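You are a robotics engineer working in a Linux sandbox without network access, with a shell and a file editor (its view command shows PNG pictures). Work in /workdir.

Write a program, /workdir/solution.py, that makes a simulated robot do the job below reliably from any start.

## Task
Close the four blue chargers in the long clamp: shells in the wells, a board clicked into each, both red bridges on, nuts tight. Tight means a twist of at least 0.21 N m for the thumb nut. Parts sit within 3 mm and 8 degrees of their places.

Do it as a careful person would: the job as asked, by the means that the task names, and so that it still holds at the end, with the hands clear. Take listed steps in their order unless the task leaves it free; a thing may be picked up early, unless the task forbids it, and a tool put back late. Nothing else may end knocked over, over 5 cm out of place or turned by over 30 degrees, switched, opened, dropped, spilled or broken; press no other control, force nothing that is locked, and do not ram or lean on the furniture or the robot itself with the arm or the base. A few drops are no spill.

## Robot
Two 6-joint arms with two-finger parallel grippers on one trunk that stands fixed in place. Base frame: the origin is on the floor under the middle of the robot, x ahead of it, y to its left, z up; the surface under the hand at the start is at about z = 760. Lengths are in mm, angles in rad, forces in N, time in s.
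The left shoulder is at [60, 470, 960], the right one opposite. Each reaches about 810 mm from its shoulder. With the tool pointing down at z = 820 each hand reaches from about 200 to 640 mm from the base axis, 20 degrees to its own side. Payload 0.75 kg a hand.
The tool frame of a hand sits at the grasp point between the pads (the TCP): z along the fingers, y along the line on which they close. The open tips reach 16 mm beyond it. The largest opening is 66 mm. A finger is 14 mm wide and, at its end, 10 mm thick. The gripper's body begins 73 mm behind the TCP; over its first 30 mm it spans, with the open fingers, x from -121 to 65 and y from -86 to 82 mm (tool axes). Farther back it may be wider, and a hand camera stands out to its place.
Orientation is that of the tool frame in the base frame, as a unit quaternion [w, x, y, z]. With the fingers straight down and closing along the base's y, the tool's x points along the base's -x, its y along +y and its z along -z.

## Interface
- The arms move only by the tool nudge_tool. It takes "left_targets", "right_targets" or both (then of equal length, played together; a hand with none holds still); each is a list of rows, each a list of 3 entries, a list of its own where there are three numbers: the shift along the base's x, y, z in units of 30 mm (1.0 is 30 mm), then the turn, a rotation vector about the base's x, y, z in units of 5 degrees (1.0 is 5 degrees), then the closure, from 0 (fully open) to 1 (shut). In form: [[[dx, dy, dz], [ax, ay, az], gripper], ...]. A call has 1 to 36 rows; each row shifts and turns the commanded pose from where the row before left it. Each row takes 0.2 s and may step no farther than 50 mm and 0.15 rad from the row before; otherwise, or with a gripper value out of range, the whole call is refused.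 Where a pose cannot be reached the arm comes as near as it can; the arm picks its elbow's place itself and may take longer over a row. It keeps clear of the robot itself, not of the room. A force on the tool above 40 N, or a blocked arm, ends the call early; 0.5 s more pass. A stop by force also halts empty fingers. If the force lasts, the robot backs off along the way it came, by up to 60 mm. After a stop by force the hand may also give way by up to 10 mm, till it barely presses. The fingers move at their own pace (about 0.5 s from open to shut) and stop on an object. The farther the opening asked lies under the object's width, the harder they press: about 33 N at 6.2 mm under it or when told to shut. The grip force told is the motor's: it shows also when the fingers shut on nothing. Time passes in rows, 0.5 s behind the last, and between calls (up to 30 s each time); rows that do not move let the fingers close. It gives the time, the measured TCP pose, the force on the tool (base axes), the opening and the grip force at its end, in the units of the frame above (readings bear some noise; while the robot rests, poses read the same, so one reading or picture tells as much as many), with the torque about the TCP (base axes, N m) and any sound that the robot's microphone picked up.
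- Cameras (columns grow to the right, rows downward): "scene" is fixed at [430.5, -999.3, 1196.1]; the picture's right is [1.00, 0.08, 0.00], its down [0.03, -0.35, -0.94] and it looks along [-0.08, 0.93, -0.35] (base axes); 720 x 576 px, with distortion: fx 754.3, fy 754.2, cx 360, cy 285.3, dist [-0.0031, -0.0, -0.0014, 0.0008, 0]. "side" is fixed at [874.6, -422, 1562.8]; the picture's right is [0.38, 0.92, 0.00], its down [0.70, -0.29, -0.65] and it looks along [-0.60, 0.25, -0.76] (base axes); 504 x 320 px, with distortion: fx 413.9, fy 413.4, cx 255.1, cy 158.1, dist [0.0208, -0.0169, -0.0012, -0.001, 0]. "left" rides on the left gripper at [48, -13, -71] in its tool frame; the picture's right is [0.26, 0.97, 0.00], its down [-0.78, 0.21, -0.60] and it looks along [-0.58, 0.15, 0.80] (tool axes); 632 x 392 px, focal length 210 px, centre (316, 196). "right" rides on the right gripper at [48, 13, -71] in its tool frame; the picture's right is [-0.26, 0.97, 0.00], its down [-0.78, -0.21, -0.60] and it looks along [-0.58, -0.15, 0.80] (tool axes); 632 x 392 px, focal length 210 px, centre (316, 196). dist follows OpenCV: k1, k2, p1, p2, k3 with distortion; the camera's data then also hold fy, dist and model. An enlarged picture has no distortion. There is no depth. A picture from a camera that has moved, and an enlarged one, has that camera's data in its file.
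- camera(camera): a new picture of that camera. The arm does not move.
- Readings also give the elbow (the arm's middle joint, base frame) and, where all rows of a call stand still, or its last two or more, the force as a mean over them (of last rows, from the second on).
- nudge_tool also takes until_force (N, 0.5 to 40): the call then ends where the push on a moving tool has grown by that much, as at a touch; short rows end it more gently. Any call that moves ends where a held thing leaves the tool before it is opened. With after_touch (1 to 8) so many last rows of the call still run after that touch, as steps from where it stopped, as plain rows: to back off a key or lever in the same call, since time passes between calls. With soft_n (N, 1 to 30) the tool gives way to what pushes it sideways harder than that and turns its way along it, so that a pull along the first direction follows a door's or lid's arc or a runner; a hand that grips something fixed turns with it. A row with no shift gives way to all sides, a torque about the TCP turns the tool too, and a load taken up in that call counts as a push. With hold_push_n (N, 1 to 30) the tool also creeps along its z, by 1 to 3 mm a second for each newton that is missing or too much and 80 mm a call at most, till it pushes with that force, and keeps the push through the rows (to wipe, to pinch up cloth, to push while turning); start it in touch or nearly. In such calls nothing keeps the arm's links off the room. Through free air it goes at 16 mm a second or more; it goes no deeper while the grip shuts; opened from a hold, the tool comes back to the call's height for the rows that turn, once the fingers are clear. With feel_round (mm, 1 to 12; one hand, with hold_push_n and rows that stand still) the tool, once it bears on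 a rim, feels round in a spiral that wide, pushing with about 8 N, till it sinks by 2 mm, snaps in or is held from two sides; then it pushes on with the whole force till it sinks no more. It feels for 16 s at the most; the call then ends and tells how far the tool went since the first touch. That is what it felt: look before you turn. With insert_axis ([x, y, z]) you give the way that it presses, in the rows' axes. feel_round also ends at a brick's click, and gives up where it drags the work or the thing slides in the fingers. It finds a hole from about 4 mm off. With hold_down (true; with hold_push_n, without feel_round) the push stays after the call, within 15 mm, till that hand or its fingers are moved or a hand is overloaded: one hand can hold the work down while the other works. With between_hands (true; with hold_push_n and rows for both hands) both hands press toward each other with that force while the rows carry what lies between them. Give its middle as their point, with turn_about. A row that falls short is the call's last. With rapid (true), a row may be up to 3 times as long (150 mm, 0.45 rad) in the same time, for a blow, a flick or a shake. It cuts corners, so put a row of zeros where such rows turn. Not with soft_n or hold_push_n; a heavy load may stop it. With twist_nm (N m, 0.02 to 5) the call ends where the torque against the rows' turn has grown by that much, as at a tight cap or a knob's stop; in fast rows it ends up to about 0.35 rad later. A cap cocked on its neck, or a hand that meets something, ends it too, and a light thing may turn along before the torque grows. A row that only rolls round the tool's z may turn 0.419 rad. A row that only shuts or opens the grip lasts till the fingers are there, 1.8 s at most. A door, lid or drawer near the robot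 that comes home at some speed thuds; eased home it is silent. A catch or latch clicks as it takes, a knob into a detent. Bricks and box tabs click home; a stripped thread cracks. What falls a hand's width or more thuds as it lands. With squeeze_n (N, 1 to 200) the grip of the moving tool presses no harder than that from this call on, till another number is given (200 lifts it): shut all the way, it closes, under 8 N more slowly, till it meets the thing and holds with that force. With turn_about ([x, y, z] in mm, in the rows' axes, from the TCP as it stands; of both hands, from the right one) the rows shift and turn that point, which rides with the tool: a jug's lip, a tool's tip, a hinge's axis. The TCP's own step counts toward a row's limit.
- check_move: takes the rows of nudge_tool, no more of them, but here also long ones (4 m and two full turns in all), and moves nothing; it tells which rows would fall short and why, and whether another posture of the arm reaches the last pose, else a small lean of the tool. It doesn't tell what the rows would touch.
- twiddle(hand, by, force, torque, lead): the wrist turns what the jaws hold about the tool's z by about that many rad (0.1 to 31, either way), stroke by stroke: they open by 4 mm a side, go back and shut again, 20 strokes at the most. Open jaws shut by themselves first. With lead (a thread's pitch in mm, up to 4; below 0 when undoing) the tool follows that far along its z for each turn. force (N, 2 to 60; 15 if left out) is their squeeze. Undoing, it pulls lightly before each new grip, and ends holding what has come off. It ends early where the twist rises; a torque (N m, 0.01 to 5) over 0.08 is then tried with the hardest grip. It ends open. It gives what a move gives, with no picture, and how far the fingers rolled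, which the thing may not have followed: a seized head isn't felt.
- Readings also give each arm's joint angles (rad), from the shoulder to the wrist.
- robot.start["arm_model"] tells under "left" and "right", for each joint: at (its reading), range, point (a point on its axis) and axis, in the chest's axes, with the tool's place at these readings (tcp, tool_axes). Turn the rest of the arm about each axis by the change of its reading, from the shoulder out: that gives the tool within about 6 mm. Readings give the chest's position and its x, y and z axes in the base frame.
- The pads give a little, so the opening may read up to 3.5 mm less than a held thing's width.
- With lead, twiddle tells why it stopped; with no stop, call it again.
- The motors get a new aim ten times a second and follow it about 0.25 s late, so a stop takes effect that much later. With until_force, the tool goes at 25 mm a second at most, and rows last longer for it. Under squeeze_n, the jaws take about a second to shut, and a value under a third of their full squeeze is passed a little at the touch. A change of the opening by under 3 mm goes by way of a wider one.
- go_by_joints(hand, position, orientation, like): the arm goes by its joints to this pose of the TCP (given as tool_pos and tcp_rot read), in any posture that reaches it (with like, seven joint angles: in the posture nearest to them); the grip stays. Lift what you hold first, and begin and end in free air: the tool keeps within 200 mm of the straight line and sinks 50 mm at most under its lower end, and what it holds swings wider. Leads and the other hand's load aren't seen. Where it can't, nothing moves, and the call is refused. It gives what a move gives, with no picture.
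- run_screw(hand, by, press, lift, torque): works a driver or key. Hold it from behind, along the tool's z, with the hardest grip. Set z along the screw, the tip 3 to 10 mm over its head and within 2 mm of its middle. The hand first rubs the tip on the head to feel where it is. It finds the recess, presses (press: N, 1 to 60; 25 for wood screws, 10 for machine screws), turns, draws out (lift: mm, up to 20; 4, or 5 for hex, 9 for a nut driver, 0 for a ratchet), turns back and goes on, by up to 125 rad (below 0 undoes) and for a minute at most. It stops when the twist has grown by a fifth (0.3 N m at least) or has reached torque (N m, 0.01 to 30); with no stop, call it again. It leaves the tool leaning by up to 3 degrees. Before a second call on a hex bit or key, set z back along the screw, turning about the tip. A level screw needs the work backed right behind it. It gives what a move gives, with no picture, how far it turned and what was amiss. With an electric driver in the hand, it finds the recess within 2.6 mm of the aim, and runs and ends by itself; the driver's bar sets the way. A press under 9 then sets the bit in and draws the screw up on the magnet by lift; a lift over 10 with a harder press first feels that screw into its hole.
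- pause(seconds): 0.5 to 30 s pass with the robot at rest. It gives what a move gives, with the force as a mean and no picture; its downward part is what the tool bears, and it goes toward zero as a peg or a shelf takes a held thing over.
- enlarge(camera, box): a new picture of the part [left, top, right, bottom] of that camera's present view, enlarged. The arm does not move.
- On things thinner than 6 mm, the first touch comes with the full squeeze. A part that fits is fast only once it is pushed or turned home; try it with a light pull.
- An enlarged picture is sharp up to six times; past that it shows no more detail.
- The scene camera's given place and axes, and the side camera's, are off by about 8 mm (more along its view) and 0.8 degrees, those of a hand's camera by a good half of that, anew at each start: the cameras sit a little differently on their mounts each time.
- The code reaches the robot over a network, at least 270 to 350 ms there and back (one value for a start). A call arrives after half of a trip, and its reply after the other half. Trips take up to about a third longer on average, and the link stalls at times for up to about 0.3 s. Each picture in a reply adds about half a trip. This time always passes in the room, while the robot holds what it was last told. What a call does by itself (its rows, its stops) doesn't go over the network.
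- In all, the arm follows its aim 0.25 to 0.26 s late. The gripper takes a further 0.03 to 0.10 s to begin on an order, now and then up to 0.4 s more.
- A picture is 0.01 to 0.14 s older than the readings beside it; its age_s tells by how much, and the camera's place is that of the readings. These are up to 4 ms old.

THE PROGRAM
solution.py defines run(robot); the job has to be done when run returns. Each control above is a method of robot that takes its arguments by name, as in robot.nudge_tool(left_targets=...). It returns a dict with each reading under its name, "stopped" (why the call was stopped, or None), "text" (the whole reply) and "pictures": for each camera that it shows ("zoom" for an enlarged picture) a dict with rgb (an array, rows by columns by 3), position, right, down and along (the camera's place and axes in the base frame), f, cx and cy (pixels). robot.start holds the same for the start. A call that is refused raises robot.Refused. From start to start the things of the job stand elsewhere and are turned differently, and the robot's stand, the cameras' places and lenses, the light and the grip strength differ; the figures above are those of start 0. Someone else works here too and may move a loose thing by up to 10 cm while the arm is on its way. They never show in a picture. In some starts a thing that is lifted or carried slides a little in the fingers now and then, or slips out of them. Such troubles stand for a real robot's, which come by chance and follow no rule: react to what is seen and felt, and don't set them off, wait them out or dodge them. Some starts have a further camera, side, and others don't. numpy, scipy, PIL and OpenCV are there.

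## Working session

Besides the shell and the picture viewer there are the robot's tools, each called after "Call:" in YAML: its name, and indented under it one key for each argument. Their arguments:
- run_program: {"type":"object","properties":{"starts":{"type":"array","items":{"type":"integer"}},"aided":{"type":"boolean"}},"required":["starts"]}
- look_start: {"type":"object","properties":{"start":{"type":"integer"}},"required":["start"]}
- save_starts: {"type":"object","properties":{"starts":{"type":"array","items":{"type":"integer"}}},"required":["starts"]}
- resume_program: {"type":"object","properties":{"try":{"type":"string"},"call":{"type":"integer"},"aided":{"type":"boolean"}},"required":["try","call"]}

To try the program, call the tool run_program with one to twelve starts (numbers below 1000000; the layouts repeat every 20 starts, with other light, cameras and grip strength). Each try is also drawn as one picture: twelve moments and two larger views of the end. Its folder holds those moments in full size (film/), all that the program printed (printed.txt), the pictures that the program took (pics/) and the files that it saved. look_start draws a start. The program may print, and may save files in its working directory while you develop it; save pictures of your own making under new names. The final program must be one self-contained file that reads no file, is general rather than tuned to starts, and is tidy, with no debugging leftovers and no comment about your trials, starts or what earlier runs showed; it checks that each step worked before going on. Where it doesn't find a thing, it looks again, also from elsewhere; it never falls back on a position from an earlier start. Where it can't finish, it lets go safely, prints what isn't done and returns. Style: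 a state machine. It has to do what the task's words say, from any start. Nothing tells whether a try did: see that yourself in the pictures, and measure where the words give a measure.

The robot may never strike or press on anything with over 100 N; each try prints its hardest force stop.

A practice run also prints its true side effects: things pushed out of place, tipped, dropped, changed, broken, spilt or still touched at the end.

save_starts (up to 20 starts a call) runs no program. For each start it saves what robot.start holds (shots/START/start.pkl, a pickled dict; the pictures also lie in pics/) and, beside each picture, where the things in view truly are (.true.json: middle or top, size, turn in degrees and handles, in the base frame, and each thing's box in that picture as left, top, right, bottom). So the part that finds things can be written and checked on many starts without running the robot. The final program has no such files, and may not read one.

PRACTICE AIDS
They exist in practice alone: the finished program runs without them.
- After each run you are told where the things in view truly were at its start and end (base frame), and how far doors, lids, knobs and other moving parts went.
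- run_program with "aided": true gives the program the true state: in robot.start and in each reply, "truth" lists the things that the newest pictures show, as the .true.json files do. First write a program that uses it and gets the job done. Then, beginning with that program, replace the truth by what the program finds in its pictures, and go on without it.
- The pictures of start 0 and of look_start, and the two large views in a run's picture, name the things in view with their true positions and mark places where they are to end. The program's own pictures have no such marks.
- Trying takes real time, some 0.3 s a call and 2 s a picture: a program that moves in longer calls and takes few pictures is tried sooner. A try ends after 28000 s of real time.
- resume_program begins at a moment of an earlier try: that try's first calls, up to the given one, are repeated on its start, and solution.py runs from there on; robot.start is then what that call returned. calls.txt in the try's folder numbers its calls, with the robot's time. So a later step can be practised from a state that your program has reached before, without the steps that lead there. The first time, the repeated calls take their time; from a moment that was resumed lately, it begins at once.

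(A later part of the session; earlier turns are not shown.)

```bash
cd /workdir; ls; wc -l src/*.py; cat dev/build.sh; cat dev/opt.py; cat dev/trace.py
```

```text
__pycache__
dev
old
pics
runs
shots
solution.py
src
start0
tmp
   89 src/10_geometry.py
  233 src/20_arm.py
  203 src/30_pictures.py
  133 src/40_shapes.py
  139 src/50_hand.py
   40 src/60_survey.py
  191 src/70_bench.py
  107 src/80_plans.py
  397 src/90_job.py
 1532 total
#!/bin/bash
# build.sh [experiment files]: concatenates the sources with the harness
cd /workdir; cat src/*.py "$@" dev/harness.py > solution.py; python3 -m py_compile solution.py
STOP=()


# ---- development tracing and checkpoints
import io as _io, sys as _sys, types as _types
_CONST = {f'{n}{i}': o for n in ('JOB', 'RESTS') for i, o in enumerate(globals()[n])}
_CONST.update({k.name: k for k in (CLAMP, TRAY, SHELL, BOARD, BRIDGE, NUT)})
def _dump(job):
    ids = {id(o): n for n, o in _CONST.items()}; ids[id(job.link.robot)] = 'robot'
    class P(_pickle.Pickler):
        def persistent_id(s, o):
            if isinstance(o, type) and globals().get(o.__name__) is o and o.__module__ == Job.__module__: return 'class:' + o.__name__
            return ids.get(id(o))
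    keep = job.link.latest; job.link.latest = None; f = _io.BytesIO(); P(f).dump(job.__dict__); job.link.latest = keep; return f.getvalue()
def _restore(job, data):
    class U(_pickle.Unpickler):
        def persistent_load(s, n): return job.link.robot if n == 'robot' else globals()[n[6:]] if n.startswith('class:') else _CONST[n]
    d = U(_io.BytesIO(data)).load(); job.__dict__.update(d)
def _v(v, d=1): return '(' + ' '.join(f'{x:.{d}f}' for x in v) + ')'
VERBOSE = globals().get('VERBOSE', 1); _steps = []; POINTS = {}
def _wrap(cls, name, after=None, before=None):
    f = getattr(cls, name)
    def g(s, *a, **k):
        b = before(s, *a, **k) if before else None
        r = f(s, *a, **k)
        if after: after(s, r, b, *a, **k)
        return r
    g.__name__ = name; setattr(cls, name, g)
def _lower_before(h, goal, point, mouth, **k): _steps.clear(); h._g = (goal, point, mouth)
def _lower_after(h, r, b, goal, point, mouth, **k):
    h._g = None; print(f'   lower n{len(_steps)} met={r}', *_steps[-(12 if VERBOSE > 1 else 7):])
def _steer_after(h, r, b, *a):
    if getattr(h, '_g', None):
        e = -gap(h.pose @ h._g[1], h._g[0]); _steps.append(f'[{e[0]:.1f} {e[1]:.1f} z{e[2]:.1f} F{h.force[2]:.0f}{" " + str(h.link.latest["heard"]) if h.link.latest.get("heard") else ""}]')
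_wrap(Arm, 'lower', _lower_after, _lower_before); _wrap(Arm, 'steer', _steer_after)
def _show_fit(s, r, b, model, pose, *a, **k): s.last = r if not any(model is k.hole for k in (BOARD, NUT)) or not hasattr(s, 'last') else s.last
_wrap(Shot, 'fit', _show_fit)
_wrap(Bench, 'confirm', lambda s, r, b, shot, part, *a, **k: print(f'   confirm p{SPY.n} {part.kind.name} {r} s{shot.last.support:.2f}/{shot.last.count} moved', _v(as_vector(invert(b) @ s.pose(part))), 'at', _v(part.local[:3, 3]), 'notray' * (TRAY not in s.atlas.known)), lambda s, shot, part, *a, **k: s.pose(part))
_wrap(Bench, 'confirm_load', lambda s, r, b, shot: print(f'   load p{SPY.n} {r} s{shot.last.support:.2f}/{shot.last.count} slid', _v(as_vector(invert(b) @ shot.hand.load.local)), f'w{shot.hand.opening}', 'notray' * (TRAY not in s.atlas.known)), lambda s, shot: shot.hand.load.local)
def _state(name):
    f = getattr(Job, name)
    def g(job, *a):
        if not a: POINTS[len(SPY.log) - 1, name] = _dump(job)
        if name in globals().get('STOP', ()) and SPY.moved: raise _End
        SPY.moved = True
        if name == 'approach':
            p = job.plan; print(f'== {len(JOB) - len(job.open_seats)} {p.part.kind.name} {p.hand.name} cost {p.cost:.0f} tilt {lean_of(p.grip @ DOWN):.0f} along {p.grip[1, 3]:.0f} from', _v(job.bench.pose(p.part)[:3, 3], 0), 'to', p.seat.carrier and p.seat.carrier.name, _v(p.seat.local[:3, 3], 0))
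        elif VERBOSE > 1 or name in ('search', 'divert', 'straddle', 'reclick', 'give_up', 'finish'): print(' >', name)
        return f(job, *a)
    g.__name__ = name; setattr(Job, name, g)
for _n in 'choose search approach grasp bring divert insert release click thread straddle screw tighten reclick verify give_up finish'.split():
    if hasattr(Job, _n): _state(_n)
def _call_after(s, r, b, control, **k):
    if control == 'twiddle': print('   twiddle', k['by'], {x: r.get(x) for x in ('fingers rolled', 'strokes', 'stopped', 'heard', 'right_width', 't')})
    elif r.get('heard') and r['heard'] != 'snap': print('   heard', r['heard'])
_wrap(Link, 'call', _call_after)
def _roll_after(h, r, b, angle, *a, **k): _rolls.append(f'{h.twist*100:.0f}' if abs(angle+STROKE)>.01 else '|')
_rolls = []; _wrap(Arm, 'roll', _roll_after)
def _rolls_out(job, r, b):
    if r.__name__ != 'screw': print('   rolls', job.strokes, *_rolls[-45:], f'twist {job.twist:.3f}', 'grip', max(r.get('right_finger_force', 0) for _, _, r in SPY.log[-12:])); _rolls.clear()
for _n in ('screw', 'tighten'): _wrap(Job, _n, _rolls_out)
_wrap(Bench, 'follow', lambda s, r, b, shot, f: r or print(f'   missed p{SPY.n} {f.name} s{shot.last.support:.2f}/{shot.last.count}'))
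def main(robot):
    SPY.moved = False
    try:
        if 'RESUME' not in globals(): return Job(robot).run()
        folder, call, name = RESUME; old = _pickle.load(open(f'/workdir/runs/{folder}/log.pkl', 'rb')); points = _pickle.load(open(f'/workdir/runs/{folder}/points.pkl', 'rb'))
        POINTS.update({k: v for k, v in points.items() if k[0] < call})
        SPY.log = old[:call + 1]; SPY.n = sum(len(r['pictures']) for _, _, r in SPY.log)
        job = Job.__new__(Job); job.link = Link(robot); _restore(job, points[call, name])
        job.link.latest = [r for _, _, r in SPY.log if 'right_tool_pos' in r][-1]
        job.survey = getattr(job, globals().get('ENTER', name)); _d = _dump
        def first(): del job.survey; return getattr(job, globals().get('ENTER', name))
        job.survey = first; job.run()
    finally:
        if not _OFF: _pickle.dump(POINTS, open('points.pkl', 'wb'))
_bp = by_prongs
def by_prongs(shot, pose):
    r = _bp(shot, pose)
    if r is not pose: print('   zoom', _v(as_vector(invert(pose) @ r)))
    return r
```

```bash
cd /workdir; sed -n 1,520p src/90_job.py
```

```text
# ------------------------------------------------------------------ the job

CLEAR_HEIGHT = 875.0        # on the way, nothing hangs lower than this
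MOST_TROUBLES = 24          # for one seat
OVERSHOOT = 10.0            # a part is let down at most this far past its seat
STROKE = 2.6                # rad that the last joint turns to either side
MOST_STROKES = 14
LIGHT_GRIP, FULL_GRIP = 12, 200
SEATED_TWIST, LEAST_TWIST, GOOD_TWIST = 0.1, 0.235, 0.25    # N m; much more would pop the boards out of their clicks
PROBES = [(0, 0), (0, 0), (0.9, 0), (-0.9, 0), (0, 2), (0, -2), (1.8, 0), (-1.8, 0)]    # aims at a seat, try by try


def vantage(x, y, z, pitch, yaw):
    return shift(x, y, z) @ turn(y=pitch) @ turn(z=yaw) @ DOWN


PARKS = {"right": vantage(300, -400, 1080, 0, -60), "left": vantage(300, 300, 1080, 0, -15)}
VANTAGES = {"right": [vantage(380, -260, 1100, 8, 15), vantage(490, -260, 1060, 8, 15), vantage(450, -200, 1000, 0, -60),
                      vantage(450, -500, 1020, 0, -90), vantage(330, -130, 1020, 0, -90)],
            "left": [PARKS["left"], vantage(480, 280, 1060, 8, -15), vantage(420, 260, 1020, 0, 60),
                     vantage(330, 130, 1020, 0, 90)]}


class Job:
    """The state machine: each state is a method that gives the next one."""

    def __init__(self, robot):
        self.link = Link(robot)
        self.right, self.left = Hand(self.link, "right"), Hand(self.link, "left")
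        self.bench = Bench([self.right, self.left])
        self.planner = Planner(self.bench, self.right, self.left)
        self.open_seats = list(JOB)
        self.hand = self.right      # the hand at work; the other one is parked
        self.plan = None
        self.origin = None          # where the part in hand was taken from
        self.twist = 0.0            # how tight the nut at work has been turned
        self.troubles = self.probes = self.strokes = 0

    def run(self):
        state = self.survey
        while state:
            try:
                state = state()
            except Trouble as trouble:
                print(f"Trouble: {trouble}.")
                self.troubles += 1
                state = self.recover if self.troubles <= MOST_TROUBLES else self.give_up

    # ---- moving and looking

    def employ(self, hand):
        if hand is not self.hand:
            self.travel(PARKS[self.hand.name])
        self.hand = hand

    def travel(self, goal):
        """Moves up, across and down, unless the goal is close by."""
        hand, goal = self.hand, self.hand.drawn_in(goal)
        hang = TIP_Z + (hand.load.kind.height if hand.load else 0)
        vias = [hand.drawn_in(shift(z=CLEAR_HEIGHT + hang - pose[2, 3]) @ pose)
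                for pose in (hand.pose, goal) if pose[2, 3] - hang < CLEAR_HEIGHT]
        step = gap(hand.pose, goal)
        hand.sweep(*(vias if norm(step[:2]) > 30 or norm(step[3:]) > 40 else []), goal, pace=20 if hand.load else 35)

    def look(self):
        shot = self.hand.develop(self.hand.picture())
        self.bench.observe(shot)
        return shot

    def views(self):
        """Shots from where the hand is, then from higher up, then from farther back."""
        yield self.look()
        for step in (shift(z=30), shift(y=-25 * self.hand.side, z=20)):
            self.hand.sweep(self.hand.drawn_in(step @ self.hand.pose))
            yield self.look()

    def seat_pose(self):
        """Where the part is to end, turned as the hand will hold it there."""
        seat = self.plan.seat
        pose = self.bench.pose(seat)
        if seat in BOARD_SEATS:
            shell = self.bench.pose(self.bench.occupant(Part(SHELL, CLAMP, seat.local)))
            pose = shift(*shell[:2, 3], pose[2, 3]) @ turn(z=heading(shell))
        if seat in NUT_SEATS:
            return pose @ turn(z=np.degrees(self.hand.joints_at(pose @ self.plan.grip)[5] + STROKE))
        return pose @ facing(self.hand)

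    def standing(self):
        """How high the part stands over its seat."""
        return self.bench.pose(self.plan.part)[2, 3] - self.bench.pose(self.plan.seat)[2, 3]

    def unclicked(self):
        """How many of the boards in the clamp have not been heard to click, or have popped out again."""
        return sum(bool(self.bench.occupant(seat)) for seat in BOARD_SEATS) - self.link.clicks

    # ---- states: finding

    def survey(self):
        """Both cameras learn how they sit on their hands, and find the fixtures and the parts."""
        for hand, count in ((self.left, 1), (self.right, 3)):
            pictures = [self.link.robot.start["pictures"][hand.name]]
            hand.take_command()
            for pose in VANTAGES[hand.name][:count]:
                hand.sweep(pose)
                pictures.append(hand.picture())
            self.bench.atlas.set_mount(hand, hand.find_mount(pictures))
            shots = [hand.develop(picture) for picture in pictures]
            for step in (self.bench.observe, self.bench.take_stock):
                for shot in shots:
                    hand.situate(shot)
                    step(shot)
        self.open_seats[:4] = self.planner.well_order()
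        return self.choose

    def choose(self):
        if not self.open_seats:
            return self.finish
        self.plan = self.planner.route(self.open_seats[0])
        return self.approach if self.plan else self.search

    def search(self):
        """Looks from one place after another until there is a way to go on."""
        seat, self.bench.spots = self.open_seats[0], []
        for hand in (self.hand, self.left if self.hand is self.right else self.right):
            self.employ(hand)
            for pose in sorted(VANTAGES[hand.name], key=lambda pose: norm(gap(hand.pose, pose)[:2])):
                self.travel(pose)
                shot = self.look()
                self.bench.take_stock(shot)
                self.bench.recount(shot, seat.kind)
                if self.planner.route(seat):
                    return self.choose
        self.troubles += MOST_TROUBLES // 2
        raise Trouble(f"no {seat.kind.name} was found within reach")

    # ---- states: bringing a part to its seat

    def approach(self):
        """Hovers over the part and makes sure of its place."""
        _, hand, part, spin, grip, _ = self.plan
        self.employ(hand)
        hand.closure, expected = closure_for(part.kind.opening), self.bench.pose(part)
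        self.travel(shift(z=part.kind.bite + 26) @ upright(expected) @ spin @ grip)
        self.bench.atlas.loosen(TRAY)
        for shot in self.views():
            if self.bench.located(part) and self.bench.confirm(shot, part, 10, part.kind.play):
                break
        else:
            if self.bench.located(part):
                self.bench.parts.remove(part)
            self.bench.take_stock(shot)
        if not self.bench.still_at(part, expected) or part not in self.bench.parts:
            raise Trouble(f"the {part.kind.name} is not where it was")
        return self.grasp

    def grasp(self):
        _, hand, part, spin, grip, _ = self.plan
        kind, pose, tips = part.kind, self.bench.pose(part), shift(z=TIP_Z)
        goal = upright(pose) @ spin @ grip
        step = gap(hand.pose, goal)
        if norm(step[:2]) > 5 or step[2] < -kind.bite - 40:
            hand.sweep(shift(z=kind.bite + 15) @ goal)
        if hand.lower(goal @ tips, tips, 3, aim=1.2) and gap(hand.pose, goal)[2] < -kind.bite / 2:
            raise Trouble(f"the fingers met something over the {kind.name}")
        hand.set_opening(0, squeeze_n=FULL_GRIP)
        if abs(hand.opening - 2 * kind.half[0] + 1) > 3:
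            raise Trouble(f"the fingers closed to {hand.opening:.0f} mm on the {kind.name}")
        if gap(hand.pose, goal)[2] > 3:
            raise Trouble(f"the fingers sank too far down the {kind.name}")
        self.origin = next((seat for seat in RESTS + JOB if self.bench.occupant(seat) is part),
                           Seat(kind, part.carrier, part.local @ spin @ facing(hand), 0))
        self.bench.pick_up(part, hand, pose @ spin)
        self.twist = self.probes = self.strokes = 0
        hand.rise(self.origin.depth + 8)
        return self.bring

    def bring(self):
        """Holds the part over its seat and looks at both."""
        hand, seat, expected = self.hand, self.plan.seat, self.seat_pose()
        self.travel(hand.placing(expected @ shift(z=seat.depth + HOVER)))
        hand.check_hold()
        self.bench.atlas.loosen(TRAY)
        if not any(self.bench.confirm_load(shot) for shot in self.views()):
            print(f"The {seat.kind.name} is felt but not seen in the fingers.")
        if seat.carrier is TRAY and not self.bench.still_at(seat, expected):
            self.plan = self.plan._replace(seat=None)
            raise Trouble("the tray is not where it was")
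        if seat in NUT_SEATS and hand.holds_askew():
            self.plan = self.plan._replace(seat=None)
            raise Trouble("the nut lies askew in the fingers")
        return self.insert

    def divert(self):
        """Finds a place to put down a part that cannot go where it was meant to."""
        for pose in VANTAGES[self.hand.name]:
            if plan := self.planner.detour(self.plan, self.open_seats[0]):
                self.plan = plan
                return self.bring
            self.travel(pose)
            self.bench.take_stock(self.look())
        self.troubles += MOST_TROUBLES // 2
        raise Trouble(f"there is no place to put the {self.plan.part.kind.name} down")

    def insert(self):
        hand, seat = self.hand, self.plan.seat
        pose = self.seat_pose() @ shift(*PROBES[self.probes % len(PROBES)])
        foot = shift(z=-min(seat.kind.height, 45))
        goal, point = pose @ foot, hand.load.local @ foot
        step = gap(hand.pose @ point, goal)
        if seat in NUT_SEATS:
            hand.take_command()
        if norm(step[:2]) > 5 or norm(step[3:]) > 4 or step[2] < -seat.depth - HOVER - 15:
            hand.sweep(hand.placing(pose @ shift(z=seat.depth + HOVER - 8)))
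        met = hand.lower(goal @ shift(z=-OVERSHOOT), point, seat.depth + OVERSHOOT, push=5)
        hand.check_hold()
        if met and self.standing() < seat.leeway:
            return self.thread if seat in NUT_SEATS else self.release
        self.probes += 1
        standing = self.standing()
        hand.rise(seat.depth - standing + 8)
        raise Trouble(f"the {seat.kind.name} stopped {standing:.0f} mm over its seat")

    def release(self):
        _, hand, part, _, _, seat = self.plan
        self.bench.put_down(hand, seat.carrier, shift(z=-self.standing()) @ upright(self.bench.pose(part)) @ facing(hand))
        hand.set_opening(part.kind.opening)
        hand.rise(part.kind.bite + 20, step=12)
        return self.click if seat in BOARD_SEATS else self.verify

    # ---- states: fastening

    def press(self, top):
        """Pushes down on a top face with the shut fingertips, until a click is heard."""
        hand, tips, clicks = self.hand, shift(TIP_X, 0, TIP_Z), self.link.clicks
        hand.closure = 1.0
        self.travel(shift(z=18) @ top @ ACROSS @ invert(tips))
        hand.lower(shift(z=-8) @ top @ ACROSS, tips, 14, aim=1.5, push=16, until=lambda: self.link.clicks > clicks)
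        hand.rise(20, step=12)

    def click(self):
        """Presses the board home, beside its socket."""
        for along in (8, -8):
            if self.unclicked() > 0:
                self.press(self.seat_pose() @ shift(y=along))
        self.hand.set_opening(BOARD.opening)
        return self.verify

    def thread(self):
        """Gives the nut its first turn, so that it stays on the stud when it is let go."""
        hand = self.hand
        self.bench.put_down(hand, CLAMP, self.seat_pose() @ shift(z=self.standing()))
        hand.roll(STROKE, hand.told[:3, 3] + [0, 0, 3] - hand.pose_at(hand.command)[:3, 3])
        return self.screw

    def nut_miss(self):
        """The shift that brings the fingers to their place on the nut."""
        return gap(self.hand.pose, self.seat_pose() @ shift(z=self.standing() + TIP_Z - 11))[:3]

    def regrip(self, angle, squeeze):
        """Lets go of the nut, sees how far down it is, turns the wrist back and grips it again."""
        hand = self.hand
        hand.set_opening(NUT.opening + 1)
        self.bench.confirm(self.look(), self.plan.part, 3, (1, 1, 3, 1, 1, 0.1))
        hand.roll(angle)
        for _ in range(3):
            if norm(self.nut_miss() * [1, 1, 0.7]) > 2.5:
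                hand.roll(angle + 1.3, 0.8 * self.nut_miss())
                hand.roll(angle)
        nudge = 0.7 * self.nut_miss() - [0, 0, 1]
        hand.set_opening(0, squeeze_n=squeeze)
        if abs(hand.opening - 2 * NUT.half[0] + 1) > 3:
            raise Trouble(f"the fingers closed to {hand.opening:.0f} mm on the nut")
        return nudge

    def straddle(self):
        """Sets the open fingers round a nut that is on its stud."""
        hand, goal = self.hand, self.seat_pose() @ shift(z=self.standing() + 2) @ self.plan.grip
        self.travel(shift(z=35) @ goal)
        self.check_seat()
        hand.take_command()
        if hand.lower(goal, np.eye(4), 12, aim=1.5) and gap(hand.pose, goal)[2] < -4:
            raise Trouble("the fingers met something over the nut")
        return self.screw

    def screw(self):
        """One stroke of the wrist with a light grip; near the seat it goes in steps and stops where the nut begins to bear."""
        hand, nudge, twists = self.hand, self.regrip(-STROKE, LIGHT_GRIP), [0.0]
        self.strokes += 1
        angles = np.linspace(-STROKE, STROKE, 18 if self.standing() < 1.8 else 2)[1:]
        for angle in angles:
            hand.roll(angle, nudge / len(angles))
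            twists.append(hand.twist)
            if self.standing() < 1.8 and np.mean(twists[-2:]) > SEATED_TWIST:
                return self.tighten
        return self.screw if self.strokes < MOST_STROKES else self.tighten

    def tighten(self):
        """Turns the nut on in small steps with the full grip, until the mean twist is safely over the least that is asked."""
        hand, twists = self.hand, [0.0] * 8
        enough = GOOD_TWIST if self.troubles < 3 else LEAST_TWIST
        self.regrip(-1.0, FULL_GRIP)
        while hand.command[5] < STROKE and np.mean(twists[-8:]) < enough and self.unclicked() <= 0:
            hand.roll(hand.command[5] + (0.04 if max(twists[-3:]) > 1.5 * SEATED_TWIST else 0.1))
            twists.append(hand.twist)
        self.twist = np.mean(twists[-8:])
        if self.unclicked() > 0:
            hand.roll(hand.command[5] - 1.6)
            self.twist = 0.0
        hand.set_opening(NUT.opening)
        hand.rise(30, step=12)
        return self.reclick if self.unclicked() > 0 else self.verify

    def reclick(self):
        """Presses the boards home again, through the bridge under the slackened nut."""
        for seat in BOARD_SEATS:
            if self.unclicked() > 0 and abs(seat.local[1, 3] - self.plan.seat.local[1, 3]) < BRIDGE.half[1]:
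                self.press(self.bench.pose(seat) @ shift(z=BRIDGE.height))
        raise Trouble("a board popped under the load, so the nut was slackened")

    # ---- states: checking and ending

    def check_seat(self, felt=False):
        """Measures the part in its seat; one that is neither seen nor felt there is given up for lost."""
        part = self.plan.part
        spread = (2, 2, 2, 2, 2, 0.1 if part.kind is NUT else 3)
        if not any(self.bench.confirm(shot, part, 4, spread) for shot in self.views()) and not felt:
            self.bench.parts.remove(part)
            raise Trouble(f"the {part.kind.name} is not seen in its seat")

    def verify(self):
        """Looks whether the part sits where it was put."""
        part, seat = self.plan.part, self.plan.seat
        self.check_seat(felt=self.twist > 0 or seat in BOARD_SEATS and self.unclicked() <= 0)
        if seat is self.open_seats[0]:
            if self.standing() > 2.5:
                raise Trouble(f"the {part.kind.name} stands {self.standing():.1f} mm over its seat")
            if part.kind in (SHELL, BRIDGE) and abs(wrap(heading(part.local), 180)) > 5:
                raise Trouble(f"the {part.kind.name} sits turned")
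            if self.unclicked() > 0:
                raise Trouble("a board is not clicked home")
            if part.kind is NUT and self.twist < LEAST_TWIST:
                raise Trouble("the nut is not yet tight")
            self.bench.fitted.append(part)
            self.open_seats.remove(seat)
            self.troubles = 0
        return self.choose

    def recover(self):
        """Goes on from whatever the hand still holds or has put down."""
        if not self.plan:
            return self.choose
        hand, part, seat = self.hand, self.plan.part, self.plan.seat
        if hand.load:
            hand.check_hold()
            return self.bring if seat else self.divert
        hand.set_opening(part.kind.opening)
        if part.carrier is hand:
            self.bench.parts.remove(part)
            self.plan = None
            return self.choose
        if hand.pose[2, 3] < CLEAR_HEIGHT:
            hand.rise(25, step=12)
        if self.bench.occupant(seat) is part and seat in BOARD_SEATS + NUT_SEATS:
            return self.click if part.kind is BOARD else self.straddle
        return self.choose

    def give_up(self):
        """Puts back what the hand holds and lets go."""
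        hand = self.hand
        if hand.load:
            self.plan, self.probes = self.plan._replace(seat=self.origin), 0
        for _ in range(4):
            with suppress(Trouble):
                if hand.load and self.plan.seat:
                    self.bring()
                    self.insert()
                    self.release()
        with suppress(Trouble):
            if hand.load:
                hand.lower(shift(z=TABLE - hand.pose[2, 3]) @ hand.pose, np.eye(4), 100)
        with suppress(Trouble):
            hand.load = None
            hand.set_opening(NUT.opening)
        return self.finish

    def finish(self):
        with suppress(Trouble):
            self.travel(PARKS[self.hand.name])
        for kind in (SHELL, BOARD, BRIDGE, NUT):
            if count := sum(seat.kind is kind for seat in self.open_seats):
                print(f"Not done: {count} x {kind.name}.")
        if not self.open_seats:
            print("Done: the four chargers are closed in the clamp and both nuts are tight.")


def run(robot):
    Job(robot).run()
```

```bash
cd /workdir; cat src/10_geometry.py src/20_arm.py
```

```text
from collections import namedtuple
from contextlib import suppress
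from dataclasses import dataclass, replace
from itertools import combinations, product

import cv2
import numpy as np
from scipy.spatial.transform import Rotation

# ------------------------------------------------------------------ geometry
# Lengths are in mm and turns in degrees; a pose is a 4 x 4 matrix.

norm = np.linalg.norm


def turn(x=0.0, y=0.0, z=0.0):
    """The pose that turns by a rotation vector."""
    pose = np.eye(4)
    pose[:3, :3] = cv2.Rodrigues(np.radians([x, y, z]))[0]
    return pose


def shift(x=0.0, y=0.0, z=0.0):
    pose = np.eye(4)
    pose[:3, 3] = x, y, z
    return pose


def frame(place, axes):
    pose = shift(*place)
    left, _, right = np.linalg.svd(axes)
    pose[:3, :3] = left @ right
    return pose


def invert(pose):
    return np.linalg.inv(pose)


def carry(pose, points):
    return np.asarray(points, float) @ pose[:3, :3].T + pose[:3, 3]


def rotation_of(pose):
    return Rotation.from_matrix(pose[:3, :3]).as_rotvec(degrees=True)


def as_vector(pose):
    return np.r_[pose[:3, 3], rotation_of(pose)]


def as_pose(vector):
    return shift(*vector[:3]) @ turn(*vector[3:])


def gap(start, goal):
    """Shift and turn, in base axes, that lead from one pose to another."""
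    return np.r_[goal[:3, 3] - start[:3, 3], rotation_of(goal @ invert(start))]


def advance(pose, step):
    return frame(pose[:3, 3] + step[:3], (turn(*step[3:]) @ pose)[:3, :3])


def heading(pose):
    return np.degrees(np.arctan2(pose[1, 0] - pose[0, 1], pose[0, 0] + pose[1, 1]))


def upright(pose):
    return shift(*pose[:3, 3]) @ turn(z=heading(pose))


def lean_of(pose):
    return np.degrees(np.arccos(np.clip(pose[2, 2], -1, 1)))


def wrap(angle, period=360.0):
    return (angle + period / 2) % period - period / 2


def lattice(*axes):
    return np.stack(np.meshgrid(*axes, indexing="ij"), -1).reshape(-1, len(axes))


def span(half, step):
    count = int(half / step)
    return np.arange(-count, count + 1) * step


# ------------------------------------------------------------------ the arms

DOWN = turn(y=180)          # fingers down, closing along y
ACROSS = turn(z=-90) @ DOWN     # the tool in the frame of a part that it grips across its width
FULL_OPENING = 66.0
TIP_X, TIP_Z = 3.3, 16.0    # middle of the fingertips in the tool frame
FREE_FORCE = 2.0            # the upward force that friction feigns in a free descent
STILL = [0.0, 0.0, 0.0]


def closure_for(opening):
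    return float(np.clip(1 - opening / FULL_OPENING, 0, 1))


class Trouble(Exception):
    """A step did not work; the message says what was seen or felt."""


class Arm:
    """Kinematics of one arm, and moves that close the loop on its readings."""

    def __init__(self, link, name):
        self.link, self.name = link, name
        self.side = 1 if name == "right" else -1
        model = link.robot.start["arm_model"][name]
        shoulder, elbow, wrist = (np.array(model["point"][i]) for i in (1, 3, 5))
        self.shoulder = shoulder + link.robot.start["chest position"]
        self.upper, self.fore = norm(elbow - shoulder), norm(wrist - elbow)
        self.hand = norm(model["tcp"] - wrist)
        self.crook = np.arctan2(60, 300)
        self.limits = np.delete(model["range"], 2, axis=0)
        self.offsets = np.zeros(6)      # true joint angles less their readings
        self.closure = 0.0
        self.command = self.joints_at(self.told)
        self.lead = np.zeros(6)         # how far each joint's command is ahead for the sake of its friction

    def read(self, what):
        return self.link.latest[f"{self.name}_{what}"]

    @property
    def told(self):
        w, x, y, z = self.read("tcp_rot")
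        return frame(self.read("tool_pos"), Rotation.from_quat([x, y, z, w]).as_matrix())

    @property
    def joints(self):
        return self.joints_at(self.told) + self.offsets

    @property
    def pose(self):
        return self.pose_at(self.joints)

    @property
    def opening(self):
        return self.read("width")

    @property
    def force(self):
        return np.array(self.link.latest.get(f"{self.name}_mean force", self.read("contact_force")))

    @property
    def twist(self):
        """The torque against a clockwise turn about the fingers."""
        return -self.told[:3, 2] @ self.read("ft_torque")

    def wrist(self, pose):
        return pose[:3, 3] - pose[:3, 2] * self.hand

    def stretch(self, pose):
        """What is left of the arm's length at this pose."""
        return self.upper + self.fore - norm(self.wrist(pose) - self.shoulder)

    def pose_at(self, joints):
        q = np.degrees(joints * [self.side, 1, 1, self.side, 1, self.side])
        crook = np.degrees(self.crook)
        return (shift(*self.shoulder) @ turn(z=q[0]) @ turn(y=q[1] + crook) @ shift(z=self.upper)
                @ turn(y=q[2] - crook) @ shift(z=self.fore) @ turn(z=q[3]) @ turn(y=q[4])
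                @ turn(z=q[5]) @ shift(z=self.hand))

    def joints_at(self, pose):
        out = self.wrist(pose) - self.shoulder
        cosine = (out @ out - self.upper ** 2 - self.fore ** 2) / (2 * self.upper * self.fore)
        bend = np.arccos(np.clip(cosine, -1, 1))
        rise = (np.arctan2(norm(out[:2]), out[2])
                - np.arctan2(self.fore * np.sin(bend), self.upper + self.fore * np.cos(bend)))
        yaw = np.arctan2(out[1], out[0])
        hand = (turn(z=np.degrees(yaw)) @ turn(y=np.degrees(rise + bend))).T @ pose
        return np.array([self.side * yaw, rise - self.crook, bend + self.crook,
                         self.side * np.arctan2(hand[1, 2], hand[0, 2]), np.arccos(hand[2, 2]),
                         self.side * np.arctan2(hand[2, 1], -hand[2, 0])])

    def reaches(self, pose, spare=8.0):
        if self.stretch(pose) < spare:
            return False
        joints = self.joints_at(pose)
        return bool(np.all(joints > self.limits[:, 0] + 0.1) and np.all(joints < self.limits[:, 1] - 0.1))

    def dead_band(self, pose):
        """How far, in rad, each joint's command must lead before the joint moves; the shoulder's grows with its load."""
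        out = norm((self.wrist(pose) - self.shoulder)[:2])
        return np.array([3.0, 3 + 0.026 * out, 7.0, 2.5, 3.0, 3.5]) / 1000

    def send(self, commands, rest=0, **options):
        """Commands a path of joint readings, then stands still for some rows."""
        rows = []
        for command in commands:
            step, self.command = gap(self.pose_at(self.command), self.pose_at(command)), command
            parts = int(max(norm(step[:3]) / 48, norm(step[3:]) / 8.5)) + 1
            rows += [[(step[:3] / parts / 30).tolist(), (step[3:] / parts / 5).tolist(), self.closure]] * parts
        rows += [[STILL, STILL, self.closure]] * rest
        for first in range(0, len(rows), 36):
            reply = self.link.call("nudge_tool", **{f"{self.name}_targets": rows[first:first + 36]}, **options)
            if reply["stopped"]:
                self.command, self.lead = self.joints_at(self.told), np.zeros(6)
                raise Trouble(f"the {self.name} arm was stopped: {reply['stopped']}")

    def take_command(self):
        """Sets the command to the present pose, so that it is exactly known from here on."""
        self.command, self.lead = self.joints_at(self.told), np.zeros(6)
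        self.link.call("go_by_joints", hand=self.name, position=self.read("tool_pos"),
                       orientation=self.read("tcp_rot"), like=self.read("joint angles"))

    def play(self, path, rest=0, **options):
        """Runs through a path of joint angles; the command of a joint that turns back first crosses its dead band."""
        last, commands = self.joints, []
        sag = self.command - self.lead - last
        for joints in path:
            way, last = np.clip((joints - last) / 0.002, -1, 1), joints
            self.lead = self.lead + abs(way) * (np.sign(way) * self.dead_band(self.pose_at(joints)) - self.lead)
            commands.append(joints + sag + self.lead)
        self.send(commands, rest, **options)

    def roll(self, angle, nudge=STILL, **options):
        """Turns the last joint to an angle, while the tool's command shifts by the nudge."""
        change = self.joints_at(shift(*nudge) @ self.pose_at(self.command)) - self.command
        change[5] = angle - self.command[5]
        count = int(abs(change[5]) / 0.147) + 1
        self.send(self.command + np.outer(np.arange(1, count + 1) / count, change), **options)

    def steer(self, miss, point):
        """One small step of a point that rides with the tool. The stiff elbow is never turned back for a correction."""
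        joints, here = self.joints, self.pose @ point
        slopes = np.transpose([gap(here, self.pose_at(joints + 0.001 * unit) @ point) for unit in np.eye(6)])
        vertical = np.linalg.solve(slopes, [0, 0, miss[2], 0, 0, 0])
        change = np.zeros(6)
        change[2] = np.clip(np.linalg.solve(slopes, miss)[2], *sorted([0, 1.6 * vertical[2]]))
        rising = miss[2] != 0
        weights = np.array([3, 3, 2 * rising, 0.5, 0.5, 1.5])
        free = np.array([True, rising, False, True, True, True])
        change[free] = np.linalg.lstsq(slopes[:, free] * weights[:, None], (miss - slopes @ change) * weights)[0]
        self.play([joints + change / 1000 * part for part in (1 / 3, 2 / 3, 1)])

    def lower(self, goal, point, mouth, aim=0.8, push=6.0, until=lambda: False):
        """Lets a point down to the goal, lined up to within aim at the height of the mouth. Tells whether it met something."""
        free_forces, pauses = [FREE_FORCE], 0
        for _ in range(70):
            miss = gap(self.pose @ point, goal)
            height, aside = -miss[2], norm(miss[:2])
            if height < 0.8:
                return False
            step, gain = min(height, max(3.0, (height - mouth) / 3)), 0.45
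            if height < mouth - 3:
                gain *= max(0.0, 1 - 1 / max(aside, 1))
            elif aside > aim + 0.3 * max(height - step - mouth, 0) and pauses < 8:
                step, gain, pauses = 0.0, 0.7, pauses + 1
            self.steer(np.r_[miss[:2] * gain, -step, miss[3:] * 0.45], point)
            if until() or self.force[2] > np.median(free_forces) + push:
                return True
            if step and height + gap(self.pose @ point, goal)[2] > step / 2:
                free_forces.append(self.force[2])
        raise Trouble(f"the {self.name} hand did not get down")

    def rise(self, height, step=8.0):
        """Goes straight up in corrected steps."""
        goal = shift(z=height) @ self.pose
        for _ in range(20):
            miss = gap(self.pose, goal)
            if miss[2] < 3:
                return
            self.steer(np.r_[miss[:2] * 0.6, min(miss[2], step), miss[3:] * 0.45], np.eye(4))
        raise Trouble(f"the {self.name} hand did not get up")

    def drawn_in(self, pose):
        """The pose, moved level toward the shoulder if it is out of reach."""
        out = self.wrist(pose) - self.shoulder
        level = np.sqrt((self.upper + self.fore - 10) ** 2 - out[2] ** 2)
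        return shift(*out[:2] * min(level / norm(out[:2]) - 1, 0)) @ pose

    def attitude(self, pose):
        """Wrist place, lean and spin of a pose, with the spin counted as the last joint can follow."""
        flipped = pose @ DOWN
        axis = np.cross([0, 0, 1], flipped[:3, 2])
        lean = axis / max(norm(axis), 1e-9) * lean_of(flipped)
        out = self.wrist(pose) - self.shoulder
        bearing = np.degrees(np.arctan2(out[1], out[0]))
        return np.r_[self.wrist(pose), lean, bearing + wrap(heading(turn(*-lean) @ flipped) - bearing)]

    def sweep(self, *goals, pace=35.0):
        """A long move through free air, by way of the given poses."""
        path, last = [], self.attitude(self.pose)
        for goal in goals:
            change = self.attitude(goal) - last
            count = int(1.3 * max(norm(change[:3]) / pace, norm(change[3:]) / 7.5)) + 1
            for t in np.arange(1, count + 1) / count:
                at = last + change * (t + t * t * (3 - 2 * t)) / 2
                pose = shift(*at[:3]) @ turn(*at[3:6]) @ turn(z=at[6]) @ DOWN @ shift(z=self.hand)
                path.append(self.joints_at(pose))
            last = last + change
        self.play(path, rest=1)

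    def set_opening(self, opening, **options):
        self.closure = closure_for(opening)
        self.play([], rest=3, **options)


class Link:
    """The robot's calls, its newest readings and how many boards it has heard click home and stay there."""

    def __init__(self, robot):
        self.robot, self.latest, self.clicks = robot, robot.start, 0

    def call(self, control, **arguments):
        try:
            reply = getattr(self.robot, control)(**arguments)
        except self.robot.Refused as refusal:
            raise Trouble(f"{control} was refused: {refusal}") from refusal
        if "right_tool_pos" in reply:
            self.latest = reply
        heard = str(reply.get("heard"))
        self.clicks += heard.count("snap") - heard.count("pop")
        return reply
```

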